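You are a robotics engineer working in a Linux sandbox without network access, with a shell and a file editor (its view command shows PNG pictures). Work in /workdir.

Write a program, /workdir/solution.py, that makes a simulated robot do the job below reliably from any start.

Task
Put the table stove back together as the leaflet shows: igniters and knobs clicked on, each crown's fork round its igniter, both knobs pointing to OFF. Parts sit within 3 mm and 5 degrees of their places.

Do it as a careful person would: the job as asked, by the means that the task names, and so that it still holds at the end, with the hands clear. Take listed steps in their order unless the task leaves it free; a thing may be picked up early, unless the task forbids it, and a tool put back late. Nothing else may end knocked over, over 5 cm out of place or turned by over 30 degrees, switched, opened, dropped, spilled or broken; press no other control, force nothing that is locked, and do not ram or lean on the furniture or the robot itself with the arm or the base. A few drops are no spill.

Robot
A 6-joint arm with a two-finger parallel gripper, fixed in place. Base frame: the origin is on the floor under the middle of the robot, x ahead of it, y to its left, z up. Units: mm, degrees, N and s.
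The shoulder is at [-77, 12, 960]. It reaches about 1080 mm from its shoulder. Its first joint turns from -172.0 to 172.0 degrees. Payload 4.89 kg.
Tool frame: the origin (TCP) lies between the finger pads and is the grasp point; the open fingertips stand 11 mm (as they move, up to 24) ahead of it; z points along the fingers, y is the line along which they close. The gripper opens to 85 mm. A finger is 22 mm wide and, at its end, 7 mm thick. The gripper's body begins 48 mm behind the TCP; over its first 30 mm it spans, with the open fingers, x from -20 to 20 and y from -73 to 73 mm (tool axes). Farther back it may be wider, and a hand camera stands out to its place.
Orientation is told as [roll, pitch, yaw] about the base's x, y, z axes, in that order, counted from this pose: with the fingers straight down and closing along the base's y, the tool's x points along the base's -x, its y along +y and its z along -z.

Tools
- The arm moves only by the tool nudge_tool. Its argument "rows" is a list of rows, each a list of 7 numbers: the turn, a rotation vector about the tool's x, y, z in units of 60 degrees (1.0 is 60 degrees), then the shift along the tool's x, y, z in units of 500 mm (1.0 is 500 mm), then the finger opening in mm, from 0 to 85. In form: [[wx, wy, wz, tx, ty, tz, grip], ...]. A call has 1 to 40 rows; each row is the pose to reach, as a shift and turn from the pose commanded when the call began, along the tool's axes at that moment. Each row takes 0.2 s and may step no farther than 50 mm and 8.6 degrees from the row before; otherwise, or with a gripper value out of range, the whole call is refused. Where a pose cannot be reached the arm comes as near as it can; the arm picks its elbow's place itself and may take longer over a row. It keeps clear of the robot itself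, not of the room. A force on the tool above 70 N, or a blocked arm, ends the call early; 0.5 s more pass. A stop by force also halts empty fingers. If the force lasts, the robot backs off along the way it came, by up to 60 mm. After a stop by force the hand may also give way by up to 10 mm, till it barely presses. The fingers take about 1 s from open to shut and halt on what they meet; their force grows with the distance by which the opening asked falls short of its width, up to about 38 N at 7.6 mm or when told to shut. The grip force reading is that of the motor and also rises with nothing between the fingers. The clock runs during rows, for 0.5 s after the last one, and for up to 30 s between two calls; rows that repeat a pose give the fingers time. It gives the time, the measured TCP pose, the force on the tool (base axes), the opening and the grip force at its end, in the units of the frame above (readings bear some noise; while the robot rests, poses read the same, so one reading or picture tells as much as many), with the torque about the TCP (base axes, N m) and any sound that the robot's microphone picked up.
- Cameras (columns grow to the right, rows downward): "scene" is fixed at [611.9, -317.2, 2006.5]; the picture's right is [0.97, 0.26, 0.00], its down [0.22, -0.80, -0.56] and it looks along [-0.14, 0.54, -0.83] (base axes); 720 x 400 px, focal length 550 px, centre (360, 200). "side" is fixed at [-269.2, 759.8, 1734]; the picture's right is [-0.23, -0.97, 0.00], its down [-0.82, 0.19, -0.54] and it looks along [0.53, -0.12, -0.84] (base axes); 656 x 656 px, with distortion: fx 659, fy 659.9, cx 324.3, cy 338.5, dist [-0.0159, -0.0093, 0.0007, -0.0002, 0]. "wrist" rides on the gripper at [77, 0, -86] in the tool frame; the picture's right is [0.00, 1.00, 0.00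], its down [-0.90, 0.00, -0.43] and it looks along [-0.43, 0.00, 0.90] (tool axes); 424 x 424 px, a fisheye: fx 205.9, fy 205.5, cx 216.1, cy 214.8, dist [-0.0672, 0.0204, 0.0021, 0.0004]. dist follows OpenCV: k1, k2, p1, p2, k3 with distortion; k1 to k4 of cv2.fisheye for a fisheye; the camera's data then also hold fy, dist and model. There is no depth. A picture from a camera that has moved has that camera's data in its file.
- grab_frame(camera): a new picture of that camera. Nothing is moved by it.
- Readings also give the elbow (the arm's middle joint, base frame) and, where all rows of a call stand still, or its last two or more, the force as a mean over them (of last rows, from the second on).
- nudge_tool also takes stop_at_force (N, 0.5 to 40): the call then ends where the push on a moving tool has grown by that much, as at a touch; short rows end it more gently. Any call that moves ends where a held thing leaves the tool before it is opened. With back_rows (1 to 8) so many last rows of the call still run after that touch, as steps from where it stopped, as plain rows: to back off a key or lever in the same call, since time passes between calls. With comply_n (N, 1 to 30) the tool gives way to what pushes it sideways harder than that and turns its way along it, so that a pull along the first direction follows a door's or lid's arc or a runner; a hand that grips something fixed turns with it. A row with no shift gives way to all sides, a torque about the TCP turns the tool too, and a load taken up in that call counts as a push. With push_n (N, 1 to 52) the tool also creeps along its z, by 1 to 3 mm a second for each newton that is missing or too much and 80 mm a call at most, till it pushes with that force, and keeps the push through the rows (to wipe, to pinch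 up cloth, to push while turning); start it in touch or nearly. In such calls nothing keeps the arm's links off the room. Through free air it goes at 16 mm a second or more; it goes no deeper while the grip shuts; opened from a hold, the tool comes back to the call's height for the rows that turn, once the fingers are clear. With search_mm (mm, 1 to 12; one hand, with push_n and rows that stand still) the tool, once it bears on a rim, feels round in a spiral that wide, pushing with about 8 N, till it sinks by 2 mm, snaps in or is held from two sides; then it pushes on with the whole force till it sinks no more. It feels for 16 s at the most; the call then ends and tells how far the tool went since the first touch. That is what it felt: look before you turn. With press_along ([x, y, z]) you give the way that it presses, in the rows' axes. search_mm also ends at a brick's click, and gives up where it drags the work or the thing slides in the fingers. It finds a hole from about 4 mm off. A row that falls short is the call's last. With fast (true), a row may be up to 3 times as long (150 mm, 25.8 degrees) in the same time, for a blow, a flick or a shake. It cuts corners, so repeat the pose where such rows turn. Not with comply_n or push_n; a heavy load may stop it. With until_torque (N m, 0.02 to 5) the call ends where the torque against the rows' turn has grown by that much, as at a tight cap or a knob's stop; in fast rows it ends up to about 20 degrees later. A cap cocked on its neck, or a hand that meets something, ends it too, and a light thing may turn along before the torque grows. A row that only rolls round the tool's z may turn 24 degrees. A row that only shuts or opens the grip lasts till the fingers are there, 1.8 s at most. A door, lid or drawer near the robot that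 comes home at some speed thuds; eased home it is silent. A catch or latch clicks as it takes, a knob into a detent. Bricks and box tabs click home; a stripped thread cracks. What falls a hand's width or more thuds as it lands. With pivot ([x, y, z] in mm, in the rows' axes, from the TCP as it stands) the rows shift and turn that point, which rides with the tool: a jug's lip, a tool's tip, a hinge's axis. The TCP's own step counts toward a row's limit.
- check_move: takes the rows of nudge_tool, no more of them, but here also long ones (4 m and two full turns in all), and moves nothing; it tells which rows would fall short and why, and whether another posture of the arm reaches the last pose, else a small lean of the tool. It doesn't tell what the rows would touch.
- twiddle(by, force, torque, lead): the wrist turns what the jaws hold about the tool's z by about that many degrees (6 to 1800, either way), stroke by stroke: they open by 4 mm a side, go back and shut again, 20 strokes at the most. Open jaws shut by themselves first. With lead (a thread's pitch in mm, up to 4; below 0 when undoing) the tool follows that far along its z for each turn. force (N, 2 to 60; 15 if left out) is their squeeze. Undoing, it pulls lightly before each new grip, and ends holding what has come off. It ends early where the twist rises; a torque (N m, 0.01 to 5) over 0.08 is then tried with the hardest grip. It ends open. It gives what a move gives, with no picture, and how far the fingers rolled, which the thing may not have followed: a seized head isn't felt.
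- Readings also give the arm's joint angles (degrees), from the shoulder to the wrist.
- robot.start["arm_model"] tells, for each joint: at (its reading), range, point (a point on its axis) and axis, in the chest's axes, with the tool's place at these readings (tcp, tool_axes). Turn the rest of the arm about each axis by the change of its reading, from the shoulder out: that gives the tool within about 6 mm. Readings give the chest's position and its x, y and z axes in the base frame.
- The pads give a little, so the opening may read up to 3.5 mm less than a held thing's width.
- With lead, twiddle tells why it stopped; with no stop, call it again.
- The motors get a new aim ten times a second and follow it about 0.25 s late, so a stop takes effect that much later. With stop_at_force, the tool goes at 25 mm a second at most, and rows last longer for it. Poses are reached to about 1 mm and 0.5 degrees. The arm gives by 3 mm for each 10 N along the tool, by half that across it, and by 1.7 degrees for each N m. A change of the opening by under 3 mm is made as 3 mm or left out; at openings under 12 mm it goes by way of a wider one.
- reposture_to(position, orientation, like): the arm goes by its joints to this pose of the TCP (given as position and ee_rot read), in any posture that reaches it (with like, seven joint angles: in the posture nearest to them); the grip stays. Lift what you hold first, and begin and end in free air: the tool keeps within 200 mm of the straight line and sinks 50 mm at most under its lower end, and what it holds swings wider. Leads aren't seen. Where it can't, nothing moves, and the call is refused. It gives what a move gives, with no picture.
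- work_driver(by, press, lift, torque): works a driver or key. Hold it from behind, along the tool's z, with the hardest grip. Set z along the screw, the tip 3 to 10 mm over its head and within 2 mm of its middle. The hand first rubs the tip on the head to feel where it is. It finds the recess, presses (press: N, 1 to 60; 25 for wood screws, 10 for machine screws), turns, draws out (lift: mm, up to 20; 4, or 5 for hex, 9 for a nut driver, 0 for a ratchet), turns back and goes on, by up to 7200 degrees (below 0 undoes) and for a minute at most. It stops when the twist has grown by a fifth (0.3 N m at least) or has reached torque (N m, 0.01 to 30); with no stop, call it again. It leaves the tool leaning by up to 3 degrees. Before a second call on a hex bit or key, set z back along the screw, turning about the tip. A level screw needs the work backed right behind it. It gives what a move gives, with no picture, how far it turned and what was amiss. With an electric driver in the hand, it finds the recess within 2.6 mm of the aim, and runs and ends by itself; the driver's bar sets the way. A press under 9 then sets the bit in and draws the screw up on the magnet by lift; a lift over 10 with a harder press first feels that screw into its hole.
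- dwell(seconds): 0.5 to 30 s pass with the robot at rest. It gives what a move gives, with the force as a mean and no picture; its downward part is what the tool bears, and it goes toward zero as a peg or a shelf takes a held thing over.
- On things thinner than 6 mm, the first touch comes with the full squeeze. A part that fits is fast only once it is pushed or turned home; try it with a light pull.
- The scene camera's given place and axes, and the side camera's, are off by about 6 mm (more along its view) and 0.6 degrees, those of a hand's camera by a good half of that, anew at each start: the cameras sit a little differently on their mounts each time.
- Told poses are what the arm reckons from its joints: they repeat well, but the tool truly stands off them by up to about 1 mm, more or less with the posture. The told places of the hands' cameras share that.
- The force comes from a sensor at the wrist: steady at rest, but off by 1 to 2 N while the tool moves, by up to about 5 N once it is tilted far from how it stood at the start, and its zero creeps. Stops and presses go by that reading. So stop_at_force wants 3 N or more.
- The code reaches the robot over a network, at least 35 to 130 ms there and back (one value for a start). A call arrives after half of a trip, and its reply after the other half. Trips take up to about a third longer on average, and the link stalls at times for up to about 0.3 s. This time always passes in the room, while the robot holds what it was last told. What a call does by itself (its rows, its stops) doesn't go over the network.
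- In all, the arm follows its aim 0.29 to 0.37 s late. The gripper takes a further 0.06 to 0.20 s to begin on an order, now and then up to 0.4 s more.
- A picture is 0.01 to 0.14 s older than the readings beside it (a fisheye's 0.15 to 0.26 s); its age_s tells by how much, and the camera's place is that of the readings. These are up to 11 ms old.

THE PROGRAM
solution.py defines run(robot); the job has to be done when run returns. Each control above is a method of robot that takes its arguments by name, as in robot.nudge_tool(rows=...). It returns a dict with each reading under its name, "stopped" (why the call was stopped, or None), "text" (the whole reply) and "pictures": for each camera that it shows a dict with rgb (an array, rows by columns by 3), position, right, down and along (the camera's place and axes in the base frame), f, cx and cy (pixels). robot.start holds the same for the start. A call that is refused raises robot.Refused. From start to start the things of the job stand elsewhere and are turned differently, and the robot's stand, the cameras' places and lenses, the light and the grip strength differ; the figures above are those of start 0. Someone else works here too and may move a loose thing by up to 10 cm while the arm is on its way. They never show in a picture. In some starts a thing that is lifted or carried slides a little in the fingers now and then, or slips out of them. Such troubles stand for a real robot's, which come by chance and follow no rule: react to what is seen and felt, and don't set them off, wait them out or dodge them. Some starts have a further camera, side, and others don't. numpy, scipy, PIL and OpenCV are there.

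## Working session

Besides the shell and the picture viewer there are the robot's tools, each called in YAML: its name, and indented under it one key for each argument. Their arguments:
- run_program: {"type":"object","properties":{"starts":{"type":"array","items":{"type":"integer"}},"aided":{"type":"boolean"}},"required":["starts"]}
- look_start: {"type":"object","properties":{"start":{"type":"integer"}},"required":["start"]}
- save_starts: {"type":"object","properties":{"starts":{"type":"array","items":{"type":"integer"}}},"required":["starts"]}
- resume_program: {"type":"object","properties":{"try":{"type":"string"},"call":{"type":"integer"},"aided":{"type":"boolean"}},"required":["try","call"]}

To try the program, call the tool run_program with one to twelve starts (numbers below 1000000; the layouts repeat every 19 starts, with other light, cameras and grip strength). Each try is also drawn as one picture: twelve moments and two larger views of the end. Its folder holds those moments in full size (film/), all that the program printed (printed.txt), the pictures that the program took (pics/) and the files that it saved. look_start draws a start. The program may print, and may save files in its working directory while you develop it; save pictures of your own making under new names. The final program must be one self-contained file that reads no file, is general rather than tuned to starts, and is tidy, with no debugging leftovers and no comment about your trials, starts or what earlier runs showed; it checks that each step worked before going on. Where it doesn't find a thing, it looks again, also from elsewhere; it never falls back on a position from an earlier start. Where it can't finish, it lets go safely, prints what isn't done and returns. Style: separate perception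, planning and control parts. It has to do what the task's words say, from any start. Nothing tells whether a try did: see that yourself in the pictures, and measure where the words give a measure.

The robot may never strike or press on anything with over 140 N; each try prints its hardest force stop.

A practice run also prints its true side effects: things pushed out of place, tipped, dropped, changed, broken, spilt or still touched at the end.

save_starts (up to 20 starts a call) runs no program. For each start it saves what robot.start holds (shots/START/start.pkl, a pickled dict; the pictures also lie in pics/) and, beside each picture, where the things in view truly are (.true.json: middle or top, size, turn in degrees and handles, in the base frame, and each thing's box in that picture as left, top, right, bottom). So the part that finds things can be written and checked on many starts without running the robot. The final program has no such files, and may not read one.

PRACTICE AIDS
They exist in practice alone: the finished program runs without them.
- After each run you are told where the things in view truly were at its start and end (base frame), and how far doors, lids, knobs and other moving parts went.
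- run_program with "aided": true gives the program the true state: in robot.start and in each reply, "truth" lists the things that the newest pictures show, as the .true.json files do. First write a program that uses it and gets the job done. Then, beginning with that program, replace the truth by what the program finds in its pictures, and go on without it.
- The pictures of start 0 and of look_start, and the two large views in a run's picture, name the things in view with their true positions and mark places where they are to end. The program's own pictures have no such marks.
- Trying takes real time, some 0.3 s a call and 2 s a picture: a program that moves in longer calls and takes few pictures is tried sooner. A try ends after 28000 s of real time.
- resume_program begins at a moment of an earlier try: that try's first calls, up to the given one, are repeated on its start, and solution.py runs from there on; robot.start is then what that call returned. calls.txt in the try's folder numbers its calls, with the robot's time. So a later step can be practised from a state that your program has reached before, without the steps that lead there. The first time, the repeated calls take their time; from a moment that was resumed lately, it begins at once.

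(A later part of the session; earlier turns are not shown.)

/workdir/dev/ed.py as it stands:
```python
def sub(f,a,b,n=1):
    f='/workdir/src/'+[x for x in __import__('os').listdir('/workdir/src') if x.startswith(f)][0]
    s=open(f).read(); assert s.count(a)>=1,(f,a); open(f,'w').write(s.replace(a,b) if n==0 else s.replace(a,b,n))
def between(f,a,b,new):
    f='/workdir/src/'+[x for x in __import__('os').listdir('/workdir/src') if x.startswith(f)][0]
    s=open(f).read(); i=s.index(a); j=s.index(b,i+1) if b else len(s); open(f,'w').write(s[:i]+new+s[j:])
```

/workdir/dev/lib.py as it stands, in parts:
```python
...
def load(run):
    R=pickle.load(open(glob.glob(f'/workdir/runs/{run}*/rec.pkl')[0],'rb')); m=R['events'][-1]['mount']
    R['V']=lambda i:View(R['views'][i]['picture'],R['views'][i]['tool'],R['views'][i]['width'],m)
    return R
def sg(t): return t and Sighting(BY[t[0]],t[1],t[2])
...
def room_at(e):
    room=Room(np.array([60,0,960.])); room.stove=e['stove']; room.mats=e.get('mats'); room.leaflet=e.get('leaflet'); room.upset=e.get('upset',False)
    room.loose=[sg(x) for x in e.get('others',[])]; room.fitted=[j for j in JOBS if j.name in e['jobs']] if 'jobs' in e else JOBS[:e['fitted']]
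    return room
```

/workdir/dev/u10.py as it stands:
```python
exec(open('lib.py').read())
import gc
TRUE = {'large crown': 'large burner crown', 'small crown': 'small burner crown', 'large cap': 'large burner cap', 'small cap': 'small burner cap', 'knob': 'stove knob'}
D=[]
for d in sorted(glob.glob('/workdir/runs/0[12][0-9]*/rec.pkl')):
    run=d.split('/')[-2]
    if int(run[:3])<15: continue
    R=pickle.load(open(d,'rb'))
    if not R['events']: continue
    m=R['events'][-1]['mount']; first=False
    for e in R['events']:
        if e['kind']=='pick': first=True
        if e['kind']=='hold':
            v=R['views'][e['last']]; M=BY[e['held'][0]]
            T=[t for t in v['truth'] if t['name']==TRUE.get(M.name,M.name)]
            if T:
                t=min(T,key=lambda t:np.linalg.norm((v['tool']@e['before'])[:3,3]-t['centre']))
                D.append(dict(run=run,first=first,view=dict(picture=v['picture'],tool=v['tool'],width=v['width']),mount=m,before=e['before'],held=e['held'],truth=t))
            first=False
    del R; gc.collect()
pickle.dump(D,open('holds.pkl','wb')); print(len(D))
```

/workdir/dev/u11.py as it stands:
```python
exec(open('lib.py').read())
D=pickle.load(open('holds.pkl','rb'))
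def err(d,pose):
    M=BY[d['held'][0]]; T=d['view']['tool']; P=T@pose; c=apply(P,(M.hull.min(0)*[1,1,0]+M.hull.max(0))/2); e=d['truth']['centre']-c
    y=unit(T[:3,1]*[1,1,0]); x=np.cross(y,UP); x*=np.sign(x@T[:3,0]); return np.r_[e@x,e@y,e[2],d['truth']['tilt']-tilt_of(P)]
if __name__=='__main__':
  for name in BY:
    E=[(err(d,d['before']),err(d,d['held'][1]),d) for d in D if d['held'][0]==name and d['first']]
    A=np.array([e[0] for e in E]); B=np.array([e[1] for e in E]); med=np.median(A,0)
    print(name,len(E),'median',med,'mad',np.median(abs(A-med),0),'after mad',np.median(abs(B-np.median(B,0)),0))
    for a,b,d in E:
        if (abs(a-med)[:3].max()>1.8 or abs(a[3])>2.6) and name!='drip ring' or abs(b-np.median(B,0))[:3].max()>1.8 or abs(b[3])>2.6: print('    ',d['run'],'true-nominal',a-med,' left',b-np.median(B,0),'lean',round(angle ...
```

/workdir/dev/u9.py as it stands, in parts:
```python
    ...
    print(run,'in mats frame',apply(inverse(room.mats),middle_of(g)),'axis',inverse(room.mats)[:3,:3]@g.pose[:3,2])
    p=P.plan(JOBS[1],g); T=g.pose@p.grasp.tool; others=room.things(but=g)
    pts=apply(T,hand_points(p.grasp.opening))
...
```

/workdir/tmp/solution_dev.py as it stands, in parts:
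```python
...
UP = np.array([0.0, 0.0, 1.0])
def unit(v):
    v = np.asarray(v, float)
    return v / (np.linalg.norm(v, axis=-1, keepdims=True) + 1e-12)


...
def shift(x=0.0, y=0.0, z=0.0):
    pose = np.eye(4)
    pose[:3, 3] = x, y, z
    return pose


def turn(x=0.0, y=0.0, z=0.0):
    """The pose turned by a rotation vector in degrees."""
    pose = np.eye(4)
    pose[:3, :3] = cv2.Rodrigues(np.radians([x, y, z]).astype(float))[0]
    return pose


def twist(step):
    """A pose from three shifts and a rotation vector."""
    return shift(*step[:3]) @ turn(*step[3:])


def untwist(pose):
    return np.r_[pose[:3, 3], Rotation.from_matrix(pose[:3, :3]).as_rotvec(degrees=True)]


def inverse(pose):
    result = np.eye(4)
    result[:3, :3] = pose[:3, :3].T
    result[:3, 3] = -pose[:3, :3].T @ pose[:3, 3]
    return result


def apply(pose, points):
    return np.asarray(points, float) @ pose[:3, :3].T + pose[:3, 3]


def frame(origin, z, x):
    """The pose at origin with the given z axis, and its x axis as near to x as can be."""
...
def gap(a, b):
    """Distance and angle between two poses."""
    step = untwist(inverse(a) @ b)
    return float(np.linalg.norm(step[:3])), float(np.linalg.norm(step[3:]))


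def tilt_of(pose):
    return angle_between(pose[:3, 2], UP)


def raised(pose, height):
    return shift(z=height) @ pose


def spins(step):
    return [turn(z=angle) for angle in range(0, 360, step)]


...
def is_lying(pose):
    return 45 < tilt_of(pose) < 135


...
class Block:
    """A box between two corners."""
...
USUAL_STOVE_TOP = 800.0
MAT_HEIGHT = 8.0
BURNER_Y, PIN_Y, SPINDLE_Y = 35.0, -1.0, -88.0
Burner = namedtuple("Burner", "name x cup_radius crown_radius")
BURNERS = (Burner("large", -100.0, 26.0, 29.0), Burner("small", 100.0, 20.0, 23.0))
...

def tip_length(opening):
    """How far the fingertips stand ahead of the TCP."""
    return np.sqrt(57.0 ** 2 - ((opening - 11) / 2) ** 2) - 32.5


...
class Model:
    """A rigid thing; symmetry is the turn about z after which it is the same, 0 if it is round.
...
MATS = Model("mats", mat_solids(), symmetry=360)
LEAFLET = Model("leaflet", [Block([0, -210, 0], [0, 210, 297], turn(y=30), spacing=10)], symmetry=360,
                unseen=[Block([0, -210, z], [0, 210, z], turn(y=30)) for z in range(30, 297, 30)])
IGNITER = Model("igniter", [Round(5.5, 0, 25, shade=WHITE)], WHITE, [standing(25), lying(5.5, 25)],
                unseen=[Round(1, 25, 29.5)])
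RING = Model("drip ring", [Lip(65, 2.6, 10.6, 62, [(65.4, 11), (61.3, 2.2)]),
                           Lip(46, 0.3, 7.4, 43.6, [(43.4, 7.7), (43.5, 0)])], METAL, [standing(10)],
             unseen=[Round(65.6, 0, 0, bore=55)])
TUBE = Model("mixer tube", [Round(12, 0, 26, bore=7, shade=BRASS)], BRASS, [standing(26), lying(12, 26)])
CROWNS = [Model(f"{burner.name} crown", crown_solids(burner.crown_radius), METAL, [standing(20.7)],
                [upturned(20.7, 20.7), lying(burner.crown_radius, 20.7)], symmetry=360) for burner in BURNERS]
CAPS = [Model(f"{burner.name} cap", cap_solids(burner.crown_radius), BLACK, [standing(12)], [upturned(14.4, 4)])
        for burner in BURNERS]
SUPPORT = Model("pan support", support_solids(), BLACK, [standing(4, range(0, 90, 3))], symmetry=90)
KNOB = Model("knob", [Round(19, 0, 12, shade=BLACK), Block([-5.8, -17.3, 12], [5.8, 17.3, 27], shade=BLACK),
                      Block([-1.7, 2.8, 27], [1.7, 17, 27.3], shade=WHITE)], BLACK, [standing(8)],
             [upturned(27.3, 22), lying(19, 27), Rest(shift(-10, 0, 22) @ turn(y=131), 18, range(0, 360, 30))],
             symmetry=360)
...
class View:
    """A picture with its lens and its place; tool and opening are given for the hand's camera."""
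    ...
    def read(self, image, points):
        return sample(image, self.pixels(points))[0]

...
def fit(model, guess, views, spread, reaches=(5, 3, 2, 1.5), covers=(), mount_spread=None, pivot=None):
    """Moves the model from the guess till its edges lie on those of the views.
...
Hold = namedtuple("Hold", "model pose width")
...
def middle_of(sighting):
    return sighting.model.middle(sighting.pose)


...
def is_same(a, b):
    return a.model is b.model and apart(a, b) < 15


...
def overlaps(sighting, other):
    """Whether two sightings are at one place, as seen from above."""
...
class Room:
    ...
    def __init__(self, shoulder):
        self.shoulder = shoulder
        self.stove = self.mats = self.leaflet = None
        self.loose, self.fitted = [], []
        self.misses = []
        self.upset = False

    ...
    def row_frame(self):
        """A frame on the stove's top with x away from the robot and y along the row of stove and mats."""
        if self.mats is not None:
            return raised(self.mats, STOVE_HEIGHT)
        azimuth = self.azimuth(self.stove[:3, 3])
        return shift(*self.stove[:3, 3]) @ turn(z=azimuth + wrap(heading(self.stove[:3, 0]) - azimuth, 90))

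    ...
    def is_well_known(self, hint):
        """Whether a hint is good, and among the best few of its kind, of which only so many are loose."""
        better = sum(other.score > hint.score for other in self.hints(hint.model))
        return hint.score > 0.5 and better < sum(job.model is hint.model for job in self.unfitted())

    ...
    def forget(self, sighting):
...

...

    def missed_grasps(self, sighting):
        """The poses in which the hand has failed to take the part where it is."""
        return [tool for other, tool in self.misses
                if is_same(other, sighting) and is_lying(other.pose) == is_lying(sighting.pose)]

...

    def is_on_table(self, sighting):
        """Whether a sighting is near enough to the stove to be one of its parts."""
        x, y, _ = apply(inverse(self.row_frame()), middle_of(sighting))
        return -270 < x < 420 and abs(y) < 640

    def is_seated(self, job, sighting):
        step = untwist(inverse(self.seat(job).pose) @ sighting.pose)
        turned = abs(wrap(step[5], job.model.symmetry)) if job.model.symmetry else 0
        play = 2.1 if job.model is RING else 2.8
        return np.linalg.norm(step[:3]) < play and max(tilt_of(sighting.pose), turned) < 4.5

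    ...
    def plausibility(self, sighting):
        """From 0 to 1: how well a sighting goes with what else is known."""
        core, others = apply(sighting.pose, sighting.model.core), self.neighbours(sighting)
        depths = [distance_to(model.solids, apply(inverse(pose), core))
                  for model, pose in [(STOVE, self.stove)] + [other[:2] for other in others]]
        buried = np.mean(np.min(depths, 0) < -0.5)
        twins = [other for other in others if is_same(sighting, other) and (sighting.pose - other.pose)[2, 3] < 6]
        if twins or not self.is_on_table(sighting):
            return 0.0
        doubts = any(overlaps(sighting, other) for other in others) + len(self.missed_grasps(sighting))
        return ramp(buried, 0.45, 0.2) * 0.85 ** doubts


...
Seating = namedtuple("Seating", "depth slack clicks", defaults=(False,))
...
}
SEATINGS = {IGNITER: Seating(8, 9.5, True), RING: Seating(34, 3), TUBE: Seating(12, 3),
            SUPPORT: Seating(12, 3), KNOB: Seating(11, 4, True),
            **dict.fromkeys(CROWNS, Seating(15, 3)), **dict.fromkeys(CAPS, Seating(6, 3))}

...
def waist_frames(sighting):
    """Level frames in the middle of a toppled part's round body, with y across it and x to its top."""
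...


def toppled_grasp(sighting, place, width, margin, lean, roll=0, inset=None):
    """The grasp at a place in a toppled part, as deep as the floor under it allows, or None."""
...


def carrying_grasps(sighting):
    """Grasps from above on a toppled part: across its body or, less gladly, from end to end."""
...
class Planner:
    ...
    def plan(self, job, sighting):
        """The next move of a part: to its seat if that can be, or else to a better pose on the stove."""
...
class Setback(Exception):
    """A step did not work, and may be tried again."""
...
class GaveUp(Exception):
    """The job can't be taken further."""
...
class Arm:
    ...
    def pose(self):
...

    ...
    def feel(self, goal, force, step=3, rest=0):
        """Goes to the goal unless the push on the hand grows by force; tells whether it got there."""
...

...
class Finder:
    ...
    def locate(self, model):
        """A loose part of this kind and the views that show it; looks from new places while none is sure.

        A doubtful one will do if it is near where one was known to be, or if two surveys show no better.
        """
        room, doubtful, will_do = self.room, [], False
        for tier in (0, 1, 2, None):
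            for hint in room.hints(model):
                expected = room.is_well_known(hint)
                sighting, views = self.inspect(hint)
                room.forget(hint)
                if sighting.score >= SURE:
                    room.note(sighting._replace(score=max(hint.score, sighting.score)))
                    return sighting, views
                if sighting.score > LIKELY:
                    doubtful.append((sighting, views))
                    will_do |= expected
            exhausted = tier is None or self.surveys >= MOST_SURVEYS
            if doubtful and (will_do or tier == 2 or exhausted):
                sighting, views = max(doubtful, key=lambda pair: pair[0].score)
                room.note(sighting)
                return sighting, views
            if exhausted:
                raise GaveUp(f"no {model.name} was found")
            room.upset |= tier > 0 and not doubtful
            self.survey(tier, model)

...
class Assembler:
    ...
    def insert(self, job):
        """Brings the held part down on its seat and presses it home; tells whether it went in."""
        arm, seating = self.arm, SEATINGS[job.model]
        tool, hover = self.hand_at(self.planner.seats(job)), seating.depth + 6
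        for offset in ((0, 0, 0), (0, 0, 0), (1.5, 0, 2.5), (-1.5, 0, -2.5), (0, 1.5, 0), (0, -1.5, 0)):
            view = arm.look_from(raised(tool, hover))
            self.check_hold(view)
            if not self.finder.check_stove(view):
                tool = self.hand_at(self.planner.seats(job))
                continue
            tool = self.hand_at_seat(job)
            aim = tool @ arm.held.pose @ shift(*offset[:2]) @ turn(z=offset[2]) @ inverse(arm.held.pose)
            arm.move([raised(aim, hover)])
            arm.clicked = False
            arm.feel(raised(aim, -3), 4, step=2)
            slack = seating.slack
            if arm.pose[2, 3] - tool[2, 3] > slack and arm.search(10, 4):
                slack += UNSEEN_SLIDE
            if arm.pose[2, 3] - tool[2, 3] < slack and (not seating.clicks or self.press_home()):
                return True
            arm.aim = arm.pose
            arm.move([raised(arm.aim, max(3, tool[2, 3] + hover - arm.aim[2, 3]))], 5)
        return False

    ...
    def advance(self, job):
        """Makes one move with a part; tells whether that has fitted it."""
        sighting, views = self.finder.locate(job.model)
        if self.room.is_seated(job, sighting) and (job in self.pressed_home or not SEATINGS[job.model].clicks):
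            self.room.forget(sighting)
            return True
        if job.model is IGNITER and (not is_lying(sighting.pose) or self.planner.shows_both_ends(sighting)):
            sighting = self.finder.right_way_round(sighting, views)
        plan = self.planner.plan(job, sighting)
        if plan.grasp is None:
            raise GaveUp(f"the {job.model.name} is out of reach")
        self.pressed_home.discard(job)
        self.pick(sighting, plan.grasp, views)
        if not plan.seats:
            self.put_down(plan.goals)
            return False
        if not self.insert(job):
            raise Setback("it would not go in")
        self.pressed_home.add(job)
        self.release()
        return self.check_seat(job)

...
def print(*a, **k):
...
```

```bash
cd /workdir/dev; python3 u10.py; cat > u12.py <<'EOF'
exec(open('u11.py').read().split("if __name__")[0])
def cand(hold,view,swing_sd):
    model=hold.model
    place=apply(view.tool,[0,0,tip_length(hold.width)-5])
    y=view.tool[:3,1]; down=unit(-UP+y[2]*y)
    pads=frame(place,down,np.cross(y,down)); in_pads=inverse(pads)@view.tool@hold.pose
    out=[]
    for z in (0,3,6):
        r=fit(model,pads@shift(z=z)@in_pads,[view],[0.6,0.6,3,0.7,swing_sd,1.5],(4,3,2,1.5),pivot=pads@shift(z=z))
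        out.append((np.nan_to_num(r.support[0]),untwist(inverse(pads)@r.pose@inverse(in_pads)),inverse(view.tool)@r.pose))
    return out
for name in sys.argv[1].split(','):
    E=[d for d in D if d['held'][0]==name and d['first']]; med=np.median([err(d,d['before']) for d in E],0)
    print(name,len(E),med)
    rows=[]
    for d in E:
        v=View(d['view']['picture'],d['view']['tool'],d['view']['width'],d['mount']); h=Hold(BY[name],d['before'],d['held'][2])
        c=cand(h,v,3 if name in('igniter','mixer tube') else 0.7); b=max(c,key=lambda x:x[0]); a=err(d,d['before'])-med; l=err(d,b[2])-med
        rows.append((a,l,b[1]))
        if abs(a[:3]).max()>1.8 or abs(a[3])>2.6 or abs(l[:3]).max()>1.6 or abs(l[3])>2.6: print('  ',d['run'],'true',a,'left',l,'sup',np.array([x[0] for x in c]),'z',np.array([x[1][2] for x in c]),'step',b[1])
    print('  mad true',np.median(abs(np.array([r[0] for r in rows])),0),'left med',np.median([r[1] for r in rows],0),'left mad',np.median(abs(np.array([r[1] for r in rows])-np.median([r[1] for r in rows],0)),0),'step med',np.median([r[2] for r in rows],0))
EOF
python3 u12.py "igniter,mixer tube,knob,large crown,small crown,large cap,small cap"
```

```text
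453
igniter 58 [0.15 0.01 0.11 0.66]
   015_start41 true [ 0.57  0.44 -0.93 -0.8 ] left [ 0.58  0.6  -1.7  -0.94] sup [0.7  0.7  0.19] z [-0.77 -0.62  6.14] step [-0.03 -0.15 -0.77  0.06  0.18 -0.02]
   015_start48 true [-0.19  0.03 -0.61 -0.86] left [ 0.26  0.14 -0.09 -3.29] sup [0.55 0.65 0.07] z [-1.26  0.51  5.78] step [-0.22 -0.1   0.51  0.04 -2.62  0.  ]
   017_start61 true [ -0.11   0.32  -2.97 177.12] left [ -0.28   0.46  -5.12 174.7 ] sup [0.81 0.63 0.39] z [-2.06  0.26  9.65] step [-0.06 -0.13 -2.06  0.07  2.43 -0.04]
   017_start64 true [  0.05  -0.25  -0.46 178.2 ] left [  0.11  -0.16  -0.93 177.83] sup [0.18 0.13 0.1 ] z [-0.49  3.15  5.4 ] step [-0.03 -0.08 -0.49  0.02 -0.4  -0.02]
   017_start67 true [ 0.06  0.2   0.73 -0.88] left [ 0.32  0.2   1.96 -0.94] sup [0.71 0.71 0.68] z [0.6  1.24 1.79] step [-0.25  0.    1.24  0.02 -0.08 -0.  ]
   017_start67 true [-0.52 -0.08  1.09 -0.11] left [-0.44 -0.1   1.67  0.07] sup [0.46 0.44 0.42] z [0.57 0.95 1.28] step [-0.03  0.02  0.57  0.   -0.58  0.  ]
  mad true [0.33 0.26 0.44 0.24] left med [ 0.1   0.05 -0.37 -0.37] left mad [0.34 0.28 0.47 0.52] step med [-0.16 -0.04 -0.39  0.02  0.29 -0.  ]
mixer tube 65 [-0.04 -0.03  0.94  0.46]
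   015_start41 true [ 0.74  0.23 -0.41  3.4 ] left [ 0.52  0.31 -0.84  0.31] sup [0.64 0.63 0.4 ] z [-0.51 -0.25  7.08] step [-0.21 -0.06 -0.51  0.15  3.13 -0.01]
   017_start57 true [-1.75  0.42  1.38  6.23] left [-1.17  0.73 -0.37  1.55] sup [0.55 0.5  0.39] z [-1.86  2.12  5.51] step [ 0.02 -0.31 -1.86  0.14 -4.87 -0.04]
   017_start57 true [-2.44  0.08  0.39  8.13] left [-0.61  0.23 -0.77 -1.17] sup [0.66 0.41 0.34] z [-1.23  2.44  6.52] step [-0.54 -0.16 -1.23 -0.03 -9.6  -0.03]
   017_start57 true [-1.61  0.71  1.26  3.44] left [-3.39  0.36  0.21 -6.04] sup [0.49 0.45 0.42] z [-1.33  0.86  6.72] step [ 0.32  0.32 -1.33 -0.16  9.58 -0.03]
   017_start67 true [ 0.33 -0.26  1.25 -0.74] left [ 0.51 -0.11  1.74 -1.95] sup [0.61 0.61 0.36] z [0.49 0.65 6.63] step [-0.04 -0.14  0.49  0.05 -1.28  0.  ]
   017_start67 true [ 0.3  -0.56  3.22  2.44] left [-0.03 -0.97  1.17 -1.76] sup [0.4 0.4 0.4] z [-2.14  5.35  5.83] step [-0.39  0.4  -2.14 -0.05  4.39 -0.06]
   017_start67 true [ 0.85 -0.08  1.48 -0.66] left [ 1.    0.01  1.85 -1.09] sup [0.58 0.58 0.31] z [0.37 0.56 5.59] step [-0.07 -0.08  0.37  0.17 -0.81 -0.  ]
   017_start67 true [-0.65 -0.61  2.73  4.32] left [ 0.22 -0.5   1.36 -0.81] sup [0.57 0.31 0.28] z [-1.48  2.    6.88] step [-0.11 -0.08 -1.48  0.21 -5.44  0.03]
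   017_start68 true [0.8  0.12 2.37 3.22] left [0.56 0.13 2.16 1.11] sup [0.52 0.52 0.4 ] z [-0.28 -0.04  6.71] step [-0.04 -0.03 -0.28 -0.13  2.12  0.02]
   017_start68 true [-1.34 -0.91  1.19  5.04] left [ 0.06 -0.99  0.63 -1.66] sup [0.53 0.25 0.32] z [-0.69  3.02  7.76] step [-0.5   0.1  -0.69  0.19 -6.69  0.07]
   017_start68 true [ 0.32 -0.18  1.31  5.13] left [ 0.09 -0.23 -0.09  1.94] sup [0.58 0.35 0.35] z [-1.46  4.99  5.31] step [-0.25  0.07 -1.46  0.1   3.2  -0.03]
   017_start68 true [-0.95 -0.14  0.39  4.4 ] left [ 0.08 -0.3   0.35 -0.65] sup [0.53 0.43 0.42] z [-0.17  3.35  3.7 ] step [-0.3   0.2  -0.17  0.31 -5.28  0.09]
   019_start74 true [ 0.23 -0.76  0.    0.14] left [-0.98 -0.83  0.45 -6.57] sup [0.39 0.45 0.32] z [-2.69  0.29  7.86] step [ 0.15  0.07  0.29 -0.05  7.51 -0.  ]
   021_start88 true [ 0.22 -0.06 -3.29 -0.66] left [ 0.89 -0.25 -0.09 -2.16] sup [0.69 0.7  0.61] z [2.96 3.21 3.16] step [-0.47  0.16  3.21 -0.06 -1.68 -0.01]
   021_start88 true [-0.11  0.38 -3.71 -0.56] left [ 0.43  0.26 -0.63 -2.43] sup [0.75 0.77 0.5 ] z [2.81 3.06 5.6 ] step [-0.36  0.11  3.06 -0.06 -1.87  0.  ]
  mad true [0.58 0.21 0.51 0.66] left med [ 0.38  0.01 -0.07 -1.31] left mad [0.4  0.24 0.36 0.63] step med [-0.27 -0.03  0.11 -0.03 -1.17 -0.  ]
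knob 46 [ 0.13  0.12  0.25 -0.1 ]
   015_start39 true [ 0.12  0.51  0.85 -0.3 ] left [ 0.85  0.39  2.37 -0.45] sup [0.65 0.65 0.65] z [0.76 1.09 1.52] step [-0.72  0.11  1.52 -0.07 -0.15 -0.11]
   017_start59 true [ 0.19  0.63  1.21 -0.12] left [ 0.9   0.59  1.8  -0.17] sup [0.78 0.78 0.78] z [0.24 0.35 0.58] step [-0.7   0.04  0.58  0.01 -0.1  -0.1 ]
   017_start67 true [ 0.23 -0.12  1.45 -0.26] left [ 0.87 -0.18  2.39 -0.24] sup [0.72 0.73 0.73] z [0.53 0.74 0.94] step [-0.64  0.07  0.94 -0.04 -0.02  0.04]
   017_start67 true [-0.13  0.36  1.98  0.69] left [0.59 0.3  2.53 0.71] sup [0.68 0.68 0.68] z [0.13 0.31 0.55] step [-0.72  0.06  0.55 -0.01 -0.05 -0.15]
   018_start63 true [-1.28 -0.16 -5.56  0.69] left [-0.06 -0.32 -1.08  0.19] sup [0.66 0.68 0.69] z [3.64 4.17 4.48] step [-1.18  0.15  4.48 -0.16 -0.5   0.35]
   018_start63 true [-0.57  0.02 -3.47  0.68] left [ 0.11 -0.07  0.87  0.78] sup [0.75 0.75 0.75] z [3.85 4.1  4.34] step [-0.68  0.08  4.34  0.07 -0.08 -0.02]
   019_start73 true [ 0.71 -0.95 -0.52  0.53] left [ 1.68 -1.05  0.46  0.45] sup [0.69 0.7  0.71] z [0.54 0.73 0.98] step [-0.95  0.08  0.98 -0.26 -0.24  0.23]
   019_start74 true [-0.15  0.18  0.93  0.  ] left [ 0.65  0.19  1.81 -0.09] sup [0.62 0.63 0.63] z [0.21 0.56 0.89] step [-0.78 -0.02  0.89 -0.04 -0.12 -0.09]
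   019_start75 true [-0.27 -0.09 -5.   -0.04] left [ 0.35 -0.13  0.95  0.03] sup [0.68 0.69 0.69] z [5.41 5.67 5.95] step [-0.61  0.05  5.95 -0.04 -0.14 -0.17]
  mad true [0.21 0.26 0.44 0.31] left med [ 0.64 -0.01  0.93 -0.  ] left mad [0.22 0.29 0.38 0.31] step med [-0.69  0.03  0.96 -0.05 -0.1   0.02]
large crown 25 [-0.08 -0.1   0.37 -0.14]
   019_start80 true [-8.34  3.18  0.   -0.16] left [-8.39  2.66 -0.59 -0.82] sup [0.4  0.37 0.12] z [-0.44 -0.13  6.64] step [-0.01  0.55 -0.44  0.94  0.71  0.34]
   021_start72 true [ 0.19 -0.28 -2.8   0.92] left [-0.01 -0.23  0.24 -0.07] sup [0.4  0.4  0.41] z [2.77 2.83 2.94] step [ 0.11  0.06  2.94  0.24 -1.   -1.45]
  mad true [0.26 0.22 0.42 0.14] left med [ 0.18 -0.04  0.24 -0.43] left mad [0.26 0.24 0.41 0.25] step med [-0.2   0.06  0.21  0.09 -0.67 -0.06]
small crown 25 [-0.01  0.19  0.56 -0.2 ]
   017_start67 true [-0.04  0.09  2.27 -0.08] left [ 0.26 -0.06  2.04 -0.3 ] sup [0.53 0.53 0.34] z [-0.4  -0.33  7.12] step [-0.34  0.03 -0.33 -0.1  -0.69  0.77]
   017_start68 true [-0.36 -0.12  1.19 -0.02] left [ 0.19 -0.22  1.64 -0.54] sup [0.52 0.52 0.24] z [0.31 0.36 7.71] step [-0.53  0.12  0.36  0.06 -0.59 -0.15]
  mad true [0.21 0.35 0.28 0.1 ] left med [ 0.35 -0.06  0.36 -0.54] left mad [0.18 0.33 0.43 0.22] step med [-0.25  0.03  0.3   0.01 -0.8  -0.69]
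large cap 25 [-0.    0.15  1.71 -0.1 ]
   021_start80 true [ 0.   -0.47  0.48  2.8 ] left [ 0.25 -0.69  1.05  2.62] sup [0.63 0.63 0.3 ] z [0.48 0.57 9.34] step [-0.28  0.22  0.57  0.01  0.39  0.  ]
   023_start105 true [-0.25  0.83 -1.86 -0.22] left [-0.03  0.83  0.32 -0.23] sup [0.59 0.58 0.58] z [2.17 2.27 2.37] step [-0.22 -0.01  2.17 -0.11 -0.05  0.02]
  mad true [0.28 0.24 0.38 0.22] left med [ 0.01 -0.14  0.2  -0.07] left mad [0.3  0.32 0.35 0.35] step med [-0.11  0.06  0.15  0.02 -0.3   0.  ]
small cap 24 [-0.18 -0.05  1.96 -0.05]
   015_start39 true [ 0.34 -0.18  1.09  2.64] left [ 0.46 -0.22  0.87  2.49] sup [0.73 0.73 0.32] z [-0.23 -0.11 10.18] step [-0.13  0.04 -0.23 -0.15  0.24 -0.  ]
   015_start48 true [ -0.13  -0.16   3.68 154.95] left [ -0.34  -0.05  -3.01 154.82] sup [0.47 0.28 0.35] z [-6.68 -1.2  13.23] step [ 0.23 -0.12 -6.68 -0.12 -0.3   0.03]
   018_start63 true [ 0.33  0.15 -3.23  0.73] left [ 0.57 -0.22  1.63  0.66] sup [0.4  0.38 0.44] z [-0.05  0.14  4.86] step [-0.25  0.37  4.86 -0.04  0.09  0.  ]
   019_start73 true [-0.43 -0.38 -1.06 -0.23] left [-0.43 -0.62 -1.66 -0.09] sup [0.62 0.62 0.62] z [-0.6  -0.46 -0.3 ] step [ 0.01  0.24 -0.6   0.11 -0.09 -0.  ]
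  mad true [0.22 0.33 0.37 0.36] left med [-0.07 -0.07 -0.07 -0.02] left mad [0.25 0.42 0.59 0.49] step med [ 0.11  0.03 -0.17 -0.02 -0.23 -0.  ]
```

```bash
cd /workdir/dev; cp -r ../src src_022; python3 - <<'EOF'
exec(open('/workdir/dev/ed.py').read())
between('35','def spot_held','def socket_darkness','''def shifts_in_hand(model):
    """The usual and the rarer ways (as twists) in which a part moves between the pads, and the play in each."""
    if model.is_large:
        swivels = (0, 3.5, -3.5, 7, -7) if model is RING else (0,)
        rare = [[x, 0, z, 0, swing, swivel] for swivel in swivels[:3] for swing in (0, -8, 8, -16, 16)
                for x, z in ((0, 0), (0, 4), (-4, 0), (4, 0))]
        return [[0, 0, 0, 0, 0, swivel] for swivel in swivels], rare, [1.5, 0.7, 1, 1, 2, 1.5]
    swings = (-9, -6, -3, 3, 6, 9) if model in (IGNITER, TUBE) else ()
    rare = [[0, 0, z, 0, swing, 0] for swing in swings for z in (0, 3)]
    return [[0, 0, z, 0, 0, 0] for z in (0, 3, 6)], rare, [0.6, 0.6, 3, 0.7, 0.7, 1.5]


def spot_held(hold, view):
    """The held part's pose in the hand, where it may have slid down or swung between the pads."""
    model, closing = hold.model, view.tool[:3, 1]
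    down = unit(closing[2] * closing - UP)
    pads = frame(apply(view.tool, [0, 0, tip_length(hold.width) - 5]), down, np.cross(closing, down))
    in_pads = inverse(pads) @ view.tool @ hold.pose
    usual, rare, spread = shifts_in_hand(model)
    fits = [fit(model, pads @ twist(step) @ in_pads, [view], spread, (5, 4, 3, 2, 1.5), pivot=pads)
            for step in usual + rare]
    supports = np.nan_to_num([result.support[0] for result in fits])
    best = np.argmax(supports - (0.15 if model.is_large else 0.1) * (np.arange(len(fits)) >= len(usual)))
    distance, angle = gap(pads, fits[best].pose @ inverse(in_pads))
    moved = model.is_large or distance > 1.8 or angle > 3
    return inverse(view.tool) @ fits[best].pose if supports[best] > 0.25 and moved else hold.pose


''')
EOF
cat > u13.py <<'EOF'
exec(open('u11.py').read().split("if __name__")[0])
for name in sys.argv[1].split(','):
    E=[d for d in D if d['held'][0]==name and d['first']]; med=np.median([err(d,d['before']) for d in E],0)
    print(name,len(E),med); n=0
    for d in E:
        v=View(d['view']['picture'],d['view']['tool'],d['view']['width'],d['mount']); h=Hold(BY[name],d['before'],d['held'][2])
        p=spot_held(h,v); a=err(d,d['before'])-med; l=err(d,p)-med; o=err(d,d['held'][1])-med; n+=p is not h.pose
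        if BY[name].is_large:
            if abs(l-o).max()>1: print('  ',d['run'],'true',a,'old',o,'new',l)
        elif abs(a[:3]).max()>1.8 or abs(a[3])>2.6 or p is not h.pose: print('  ',d['run'],'true',a,'left',l,'' if p is not h.pose else 'kept')
    print('  moved',n)
EOF
(python3 u13.py "igniter,mixer tube,knob,large crown,small crown,large cap,small cap" > ../tmp/a.txt 2>&1 &  python3 u13.py "pan support,drip ring" > ../tmp/b.txt 2>&1; wait); cat ../tmp/a.txt ../tmp/b.txt
```

```text
igniter 58 [0.15 0.01 0.11 0.66]
   017_start57 true [0.34 0.47 0.68 2.04] left [-0.13  0.46 -1.6  -3.69] 
   017_start61 true [ -0.11   0.32  -2.97 177.12] left [ -0.16   0.46  -4.91 174.13] 
   017_start64 true [  0.05  -0.25  -0.46 178.2 ] left [  0.47  -0.43  -4.72 177.99] 
  moved 3
mixer tube 65 [-0.04 -0.03  0.94  0.46]
   015_start41 true [ 0.74  0.23 -0.41  3.4 ] left [ 0.51  0.32 -0.82  0.31] 
   015_start48 true [ 1.12 -0.28  1.56  2.54] left [ 1.1  -0.04 -0.31  2.04] 
   017_start57 true [-1.75  0.42  1.38  6.23] left [-0.19  0.5  -0.26 -2.43] 
   017_start57 true [-2.44  0.08  0.39  8.13] left [-0.51  0.26 -0.61 -1.1 ] 
   017_start57 true [-1.61  0.71  1.26  3.44] left [-2.33  0.74  7.18  2.98] 
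   017_start67 true [ 0.3  -0.56  3.22  2.44] left [ 0.3  -0.56  3.22  2.44] kept
   017_start67 true [-0.65 -0.61  2.73  4.32] left [ 0.22 -0.48  1.26 -1.34] 
   017_start68 true [0.8  0.12 2.37 3.22] left [0.8  0.12 2.37 3.22] kept
   017_start68 true [-1.34 -0.91  1.19  5.04] left [ 0.11 -0.96  0.77 -1.38] 
   017_start68 true [ 0.32 -0.18  1.31  5.13] left [ 0.08 -0.23 -0.11  1.95] 
   017_start68 true [-0.95 -0.14  0.39  4.4 ] left [ 0.26 -0.19  0.42 -1.4 ] 
   018_start69 true [-0.09  0.38 -0.43 -0.6 ] left [-0.27  0.55 -3.82 -0.89] 
   019_start74 true [ 0.23 -0.76  0.    0.14] left [-0.07 -0.77 -2.86  0.33] 
   021_start88 true [ 0.22 -0.06 -3.29 -0.66] left [ 0.99 -0.37  0.31 -1.06] 
   021_start88 true [-0.11  0.38 -3.71 -0.56] left [ 0.42  0.2  -0.44 -1.15] 
  moved 13
knob 46 [ 0.13  0.12  0.25 -0.1 ]
   017_start67 true [-0.13  0.36  1.98  0.69] left [-0.13  0.36  1.98  0.69] kept
   018_start63 true [-1.28 -0.16 -5.56  0.69] left [-0.04 -0.31 -1.05  0.08] 
   018_start63 true [-0.57  0.02 -3.47  0.68] left [ 0.11 -0.07  0.87  0.82] 
   019_start75 true [-0.27 -0.09 -5.   -0.04] left [ 0.36 -0.13  0.97 -0.02] 
   021_start72 true [-0.67  0.05 -0.84  2.  ] left [-0.33  0.41  1.03  1.78] 
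   021_start72 true [-0.34 -0.14 -0.5  -0.01] left [ 0.65  0.07  1.03 -0.27] 
  moved 5
large crown 25 [-0.08 -0.1   0.37 -0.14]
   018_start70 true [-0.27  0.42 -0.42  0.83] left [ 0.01  0.62 -0.1   0.65] 
   019_start73 true [ 0.2  -0.54 -0.58  0.  ] left [ 0.33 -0.3  -0.33 -0.6 ] 
   019_start80 true [-8.34  3.18  0.   -0.16] left [-8.34  3.18  0.   -0.16] kept
   021_start72 true [ 0.19 -0.28 -2.8   0.92] left [ 0.04 -0.24  0.3  -0.1 ] 
  moved 3
small crown 25 [-0.01  0.19  0.56 -0.2 ]
   017_start67 true [-0.04  0.09  2.27 -0.08] left [-0.04  0.09  2.27 -0.08] kept
   018_start70 true [ 0.53  0.17 -1.36  0.98] left [ 0.54 -0.38 -0.69 -0.18] 
  moved 1
large cap 25 [-0.    0.15  1.71 -0.1 ]
   021_start80 true [ 0.   -0.47  0.48  2.8 ] left [ 0.   -0.47  0.48  2.8 ] kept
   023_start105 true [-0.25  0.83 -1.86 -0.22] left [ 0.14  0.81  0.55 -0.18] 
  moved 1
small cap 24 [-0.18 -0.05  1.96 -0.05]
   015_start39 true [ 0.34 -0.18  1.09  2.64] left [ 0.34 -0.18  1.09  2.64] kept
   015_start48 true [ -0.13  -0.16   3.68 154.95] left [ -0.33  -0.03  -3.01 154.82] 
   018_start63 true [ 0.33  0.15 -3.23  0.73] left [ 0.57 -0.23  1.65  0.69] 
  moved 2
pan support 46 [-0.02  0.03 -0.99 -0.14]
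   015_start39 true [ 1.01  0.27 -2.81  4.04] old [-1.33  0.01 -1.83  2.37] new [-0.92  0.1  -0.26  0.34]
  moved 46
drip ring 63 [0.1  0.39 0.01 0.78]
   015_start41 true [ 1.03  0.02  0.7  -0.88] old [ 0.68 -2.05 -3.17 -2.6 ] new [ 0.6  -0.91 -0.91 -1.26]
   015_start41 true [ 0.12 -2.12 -4.41  3.82] old [ 0.44  0.56 -3.85 -2.11] new [ 0.48 -0.4   0.04 -0.04]
   015_start41 true [ 0.93  0.91 -0.1  -0.88] old [ 0.01 -1.15 -2.73 -2.75] new [-0.23 -0.42 -0.81 -1.5 ]
   015_start41 true [ 0.48 -1.7  -3.08  3.  ] old [ 0.77  0.11 -1.19  0.66] new [ 0.63 -0.47  0.13  0.68]
   015_start41 true [-0.21  2.07 -8.29 10.08] old [-0.21  2.07 -8.29 10.08] new [ 0.6   1.64 -8.71  6.64]
   015_start41 true [-0.45  1.77 -7.83  8.81] old [-0.45  1.77 -7.83  8.81] new [ 0.66  0.63 -4.84  6.37]
   015_start41 true [ 0.61  0.6  -0.81 -0.92] old [ 0.47 -1.31 -3.54 -2.75] new [ 0.85 -0.05 -1.08 -1.78]
   015_start41 true [ 0.16 -1.31  0.82  1.08] old [-0.11  0.28 -3.53  1.  ] new [-0.14 -0.84 -1.62  0.1 ]
   015_start41 true [ 0.14  0.61 -0.31 -0.18] old [ 0.03 -1.31 -3.23 -2.53] new [-0.13 -0.32 -0.5  -0.82]
   015_start48 true [ 0.12  2.26 -7.95  9.81] old [ 0.12  2.26 -7.95  9.81] new [ 0.58  1.6  -4.74  6.16]
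   015_start48 true [-0.22  2.34 -6.28  8.5 ] old [-0.22  2.34 -6.28  8.5 ] new [-0.11  1.63 -5.12  5.23]
  moved 62
```

```bash
cd /workdir/dev; python3 - <<'EOF'
exec(open('/workdir/dev/ed.py').read())
sub('40','''SEATINGS = {IGNITER: Seating(8, 9.5, True), RING: Seating(34, 3), TUBE: Seating(12, 3),
            SUPPORT: Seating(12, 3), KNOB: Seating(11, 4, True),
            **dict.fromkeys(CROWNS, Seating(15, 3)), **dict.fromkeys(CAPS, Seating(6, 3))}''',
'''SEATINGS = {IGNITER: Seating(8, 9.5, True), RING: Seating(34, 3), TUBE: Seating(12, 7),
            SUPPORT: Seating(12, 3), KNOB: Seating(11, 4, True),
            **dict.fromkeys(CROWNS, Seating(15, 7)), **dict.fromkeys(CAPS, Seating(6, 7))}''')
sub('60','arm.feel(raised(aim, -3), 4, step=2)','arm.feel(raised(aim, -5), 4, step=2)')
sub('33','(sighting.pose - other.pose)[2, 3] < 6]','(sighting.pose - other.pose)[2, 3] < 8]')
EOF
sed -i '/^S=shift(485/,$d' u9.py; python3 u9.py; grep -n "igniter" ../runs/023_start106/log.txt | cut -c1-230 | head -40
```

```text
023_start106 in mats frame [ 144.17 -213.23   10.84] axis [ 0.33  0.8  -0.49]
cost 69.96668793704137 taking 3.537075916779963 crowd 60.09164361538148 gaps [-12.32  -3.64   5.92  13.66] mat 2.298525141809705 low 6.775965937410888 placing 6.337968404879932
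021_start80 in mats frame [172.74 210.78   9.86] axis [0.27 0.89 0.37]
cost 6.895564203261905 taking 1.0364350305141774 crowd 3.6108990291166134 gaps [ 0.35  0.71  6.   10.5 ] mat 0.08172688934337202 low 5.546667806467099 placing 2.248230143631114
3:[28 t46] ===== large burner's igniter
4:[32 t69] examine [12, 13] hint 0.72 igniter at [-264.6   81.1  -37.2] tilt 0 score 0.76 ERR [ 0.1 -0.6  0.3] truetilt 0 2s
7:[32 t69] ends igniter at [-264.6   81.1  -37.2] tilt 0 score 0.76 ERR [ 0.1 -0.6  0.3] truetilt 0
10:[43 t91] hold 15 moved [ 0. -0.  0.] [0. 0. 0.] igniter at [-100.    -1.4   34. ] tilt 0 score 1.00 ERR [ 0.3 -0.3 -0.5] truetilt 1
14:[52 t108] SEATED igniter at [-99.8  -1.2  19.8] tilt 0 score 0.57 ERR [ 0.7 -0.3 -0.8] truetilt 0
15:[52 t108] ===== small burner's igniter
16:[57 t117] examine [18, 19] hint 0.57 igniter at [211.4 144.2 -50.1] tilt 120 score 0.64 ERR [-1.4  3.5 -1.8] truetilt 63 axisdot -4.1 2s
19:[60 t126] PRINT small burner's igniter: the hand has met something on its way
20:[65 t135] examine [20, 21] hint 0.64 igniter at [211.6 143.7 -49.3] tilt 120 score 0.58 ERR [-1.6  3.  -0.9] truetilt 63 axisdot -3.4 2s
24:[79 t167] put down igniter at [ -2.4 -82.5   6.7] tilt 90 score 1.00 ERR [  12.1 -126.7  -14. ] truetilt 0 axisdot 91.2
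25:[84 t178] examine [23, 24] hint 1.00 igniter at [ -2.7 -83.3   5.4] tilt 90 score 0.69 ERR [-2.7  3.  -0.2] truetilt 90 axisdot -3.9 1s
28:[92 t195] ends igniter at [  1.7 -82.7   5.4] tilt 90 score 0.69 ERR [ 0.9  0.3 -0.2] truetilt 90 axisdot -0.6
32:[107 t227] put down igniter at [  0.1 -82.6  16.1] tilt 0 score 1.00 ERR [-0.2  1.5 10.5] truetilt 90
33:[112 t237] examine [28, 29] hint 1.00 igniter at [ -0.3 -83.1  14.8] tilt 0 score 0.62 ERR [ 0.2 -0.6  0.2] truetilt 0 2s
36:[112 t237] ends igniter at [ -0.3 -83.1  14.8] tilt 0 score 0.62 ERR [ 0.2 -0.6  0.2] truetilt 0
39:[123 t256] hold 31 moved [ 0. -0. -0.] [0. 0. 0.] igniter at [99.5 -0.6 33.8] tilt 0 score 1.00 ERR [ 0.   0.2 -0.8] truetilt 1
43:[132 t273] SEATED igniter at [100.3  -1.3  19.8] tilt 0 score 0.53 ERR [-0.1  0.3 -0.6] truetilt 0
```

View /workdir/tmp/u9.png

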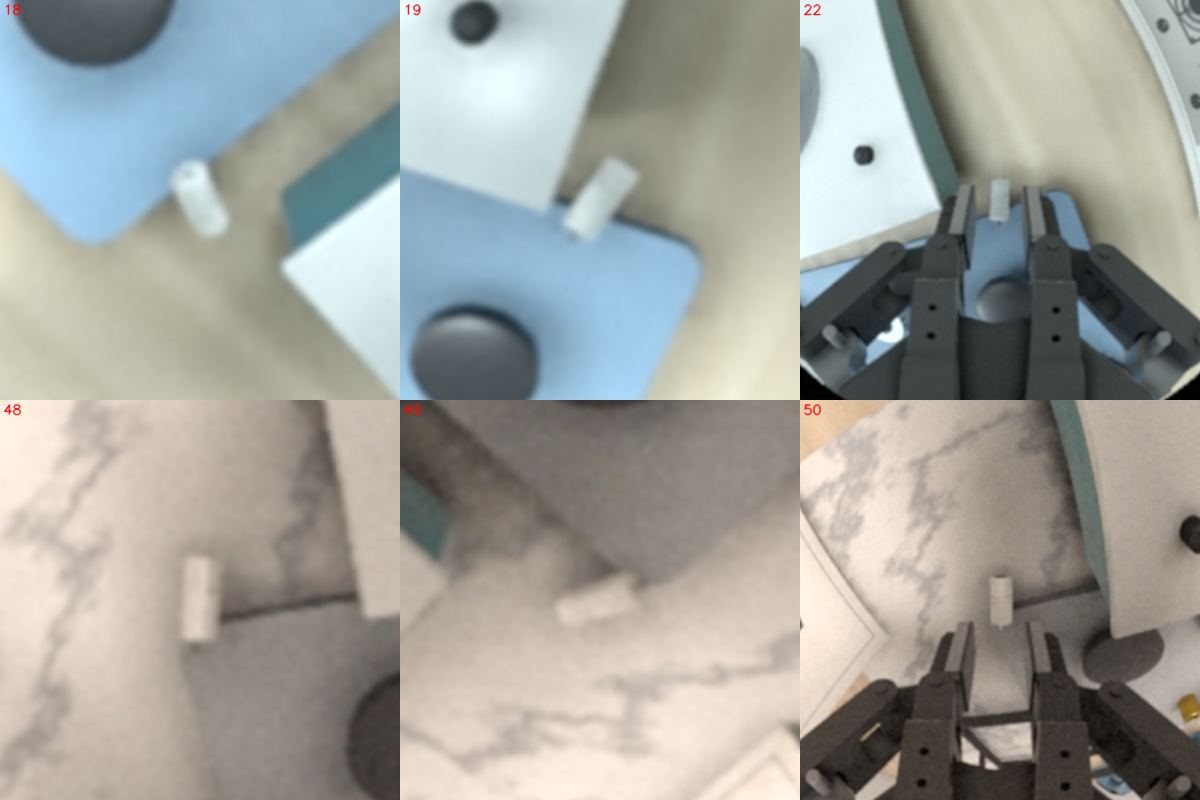

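```bash
cd /workdir/dev; python3 - <<'EOF'
exec(open('/workdir/dev/ed.py').read())
between('40','def carrying_grasps','def righting_grasps','''def carrying_grasps(sighting):
    """Grasps from above on a toppled part: across its waist or, less gladly, off it, askew or from end to end."""
    model, grasps = sighting.model, []
    waists, width = waist_frames(sighting), 2 * model.solids[0].radius
    ways = [(waist, width, (12, 7), 0) for waist in waists]
    if abs(tilt_of(sighting.pose) - 90) < 25:
        middle = shift(*(middle_of(sighting) - waists[0][:3, 3])) @ waists[0]
        ways += [(middle @ turn(z=90), model.hull[:, 2].max(), (16, 11), 10)]
    if model in (IGNITER, TUBE) and is_lying(sighting.pose):
        ways += [(shift(*along * sighting.pose[:3, 2]) @ waists[0] @ turn(z=skew), width, (12,) if skew else (12, 7),
                  (along / 4) ** 2 + (skew / 8) ** 2) for along, skew in product((0, 7, -7), (0, 20, -20))][1:]
    for (place, width, margins, cost), flip in product(ways, spins(180)):
        for lean, roll, margin in product((0, 12, -12, 25, -25), (0, 7, -7, 14, -14), margins):
            grasp = toppled_grasp(sighting, place @ flip, width, margin, lean, roll)
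            grasps += [grasp._replace(cost=grasp.cost + cost + (lean / 25) ** 2)] if grasp else []
    return grasps


''')
EOF
sed -i "s/^    p=P.plan(JOBS\[1\],g);/    t0=time.time(); p=P.plan(JOBS[1],g); print('time',time.time()-t0,'graspcost',p.grasp.cost,untwist(p.grasp.tool));/" u9.py; python3 u9.py
```

```text
023_start106 in mats frame [ 144.17 -213.23   10.84] axis [ 0.33  0.8  -0.49]
time 3.9565017223358154 graspcost 4.0625 [ -17.7    -0.11   -8.6   -54.68   -0.17 -171.15]
cost 39.813405112246 taking 5.184477054089476 crowd 29.226350562748316 gaps [-5.15  0.09  6.   16.92] mat 2.0816552394145447 low 10.215176337169964 placing 5.402577495408213
021_start80 in mats frame [172.74 210.78   9.86] axis [0.27 0.89 0.37]
time 0.6302804946899414 graspcost 3.2929 [-20.77  -0.49  26.13  -1.17  99.81   0.99]
cost 6.693370039497233 taking 4.2671555966258925 crowd 0.1832236190510693 gaps [ 6.    6.69  7.61 10.5 ] mat 1.189066143699165 low 8.147626992957498 placing 2.2429908238202714
```

```bash
cd /workdir/dev; python3 - <<'EOF'
exec(open('/workdir/dev/ed.py').read())
sub('40','product((0, 12, -12, 25, -25), (0, 7, -7, 14, -14), margins)','product((0, 12, -12, 25, -25, 38, -38), (0, 7, -7, 14, -14), margins)')
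EOF
python3 u9.py
```

```text
023_start106 in mats frame [ 144.17 -213.23   10.84] axis [ 0.33  0.8  -0.49]
time 5.354933023452759 graspcost 4.0625 [ -17.7    -0.11   -8.6   -54.68   -0.17 -171.15]
cost 39.813405112246 taking 5.184477054089476 crowd 29.226350562748316 gaps [-5.15  0.09  6.   16.92] mat 2.0816552394145447 low 10.215176337169964 placing 5.402577495408213
021_start80 in mats frame [172.74 210.78   9.86] axis [0.27 0.89 0.37]
time 0.7395608425140381 graspcost 3.2929 [-20.77  -0.49  26.13  -1.17  99.81   0.99]
cost 6.693370039497233 taking 4.2671555966258925 crowd 0.1832236190510693 gaps [ 6.    6.69  7.61 10.5 ] mat 1.189066143699165 low 8.147626992957498 placing 2.2429908238202714
```

```bash
cd /workdir/dev; python3 - <<'EOF'
exec(open('/workdir/dev/ed.py').read())
between('33','    def is_on_table','    def is_seated','''    def is_on_table(self, sighting):
        """Whether a sighting is near enough to the stove to be one of its parts, and not behind the leaflet."""
        if self.leaflet is not None:
            depth, side, _ = apply(inverse(self.leaflet), middle_of(sighting))
            if depth > 0 and abs(side) < LEAFLET_HALF_WIDTH:
                return False
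        x, y, _ = apply(inverse(self.row_frame()), middle_of(sighting))
        return -270 < x < 420 and abs(y) < 640

''')
between('20','LEAFLET = ','IGNITER = ','''LEAFLET = Model("leaflet", [leaflet_band(0, 297)], symmetry=360,
                unseen=[leaflet_band(height, height) for height in range(30, 297, 30)])
''')
sub('20','MAT_HEIGHT = 8.0\n','MAT_HEIGHT = 8.0\nLEAFLET_HALF_WIDTH = 210.0\n')
sub('20','def tip_length','''def leaflet_band(low, high):
    """A strip of the leaflet, which leans back along x."""
    return Block([0, -LEAFLET_HALF_WIDTH, low], [0, LEAFLET_HALF_WIDTH, high], turn(y=30), spacing=10)


def tip_length''')
sub('60','''        if plan.grasp is None:
            raise GaveUp(f"the {job.model.name} is out of reach")
''','''        if plan.grasp is None:
            self.room.note_unreachable(sighting)
            raise Setback(f"what looks like the {job.model.name} is out of reach")
''')
sub('33','        self.misses = []\n','        self.misses, self.unreachable = [], []\n')
sub('33','    def missed_grasps','''    def note_unreachable(self, sighting):
        self.forget(sighting)
        self.unreachable.append(sighting)

    def missed_grasps''')
sub('33','''        doubts = any(overlaps(sighting, other) for other in others) + len(self.missed_grasps(sighting))
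''','''        doubts = (any(overlaps(sighting, other) for other in others) + len(self.missed_grasps(sighting))
                  + 2 * sum(is_same(sighting, other) for other in self.unreachable))
''')
sub('60','''                expected = room.is_well_known(hint)
''','''                expected = room.is_well_known(hint)
                if will_do and not expected:
                    break
''')
EOF
cat > u14.py <<'EOF'
exec(open('lib.py').read())
R=load('023_start106')
for e in R['events']:
    if e['kind']=='examine' and e['hint'][0]=='drip ring':
        room=room_at(e); g=sg(e['result']); print(e['views'],e['upset'],'hint',round(e['hint'][2],2),apply(inverse(room.stove),middle_of(g)),'tilt',round(tilt_of(g.pose)),round(g.score,2),'leaf',apply(inverse(room.leaflet),middle_of(g)),room.is_on_table(g), round(room.plausibility(g),2))
EOF
python3 u14.py; grep -n "ring" ../runs/023_start106/log.txt | cut -c1-200 | tail -22
```

```text
[34, 35] False hint 0.73 [ 401.   -107.35  -46.77] tilt 0 0.62 leaf [-372.91 -340.39   10.48] True 1.0
[40, 41] False hint 0.51 [-410.23  -74.87  -47.29] tilt 0 0.51 leaf [-376.1   471.23   10.  ] True 1.0
[43, 44] True hint 0.9 [-268.12  -32.02  -34.79] tilt 12 0.42 leaf [-327.14  331.1    22.44] True 0.85
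[45, 46, 47] True hint 0.9 [-104.38   33.78   11.74] tilt 0 0.36 leaf [-254.3   170.35   68.89] True 0.0
[48, 49] True hint 0.42 [-268.79  -32.21  -34.41] tilt 11 0.39 leaf [-327.36  331.76   22.82] True 0.85
[50, 51] True hint 0.42 [169.35 339.22 -54.48] tilt 0 0.48 leaf [ 62.63 -89.93   2.4 ] False 0.0
44:[132 t273] ===== large burner's drip ring
45:[137 t282] examine [34, 35] hint 0.73 drip ring at [ 401.  -107.3  -46.8] tilt 0 score 0.62 ERR [-0.2 -0.2 -1.2] truetilt 0 3s
48:[148 t316] hold 37 moved [-4.4  0.4  0. ] [-0.5 -0.3 -2.2] drip ring at [-100.6   39.6   46.6] tilt 1 score 1.00 ERR [ 0.5  0.1 -0.7] truetilt 1
51:[157 t335] SEATED drip ring at [-100.1   34.9    5.5] tilt 0 score 0.54 ERR [-0.1  0.2 -0.9] truetilt 0
52:[157 t335] ===== small burner's drip ring
53:[162 t344] examine [40, 41] hint 0.51 drip ring at [-410.2  -74.9  -47.3] tilt 0 score 0.51 ERR [ 0.  -0.1 -1.7] truetilt 0 17s
57:[171 t386] PRINT small burner's drip ring: the drip ring has slipped out of the fingers
58:[178 t397] examine [43, 44] hint 0.90 drip ring at [-268.1  -32.   -34.8] tilt 12 score 0.42 ERR [ 0.8 -0.3 -2.2] truetilt 12 125s
59:[185 t440] examine [45, 46, 47] hint 0.90 drip ring at [-104.4   33.8   11.7] tilt 0 score 0.36 ERR [-3.9  2.4  5.3] truetilt 0 165s
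60:[189 t477] examine [48, 49] hint 0.42 drip ring at [-268.8  -32.2  -34.4] tilt 11 score 0.39 ERR [ 0.2  0.  -1.9] truetilt 12 83s
61:[200 t540] examine [50, 51] hint 0.42 drip ring at [169.4 339.2 -54.5] tilt 0 score 0.48 ERR [405.6  24.8 -61. ] truetilt 0 8s
63:[200 t540] PRINT Stopped, as the drip ring is out of reach. Not fitted: small burner's drip ring, large burner's mixer tube, small burner's mixer tube, large burner's crown, small burner's crown, l
```

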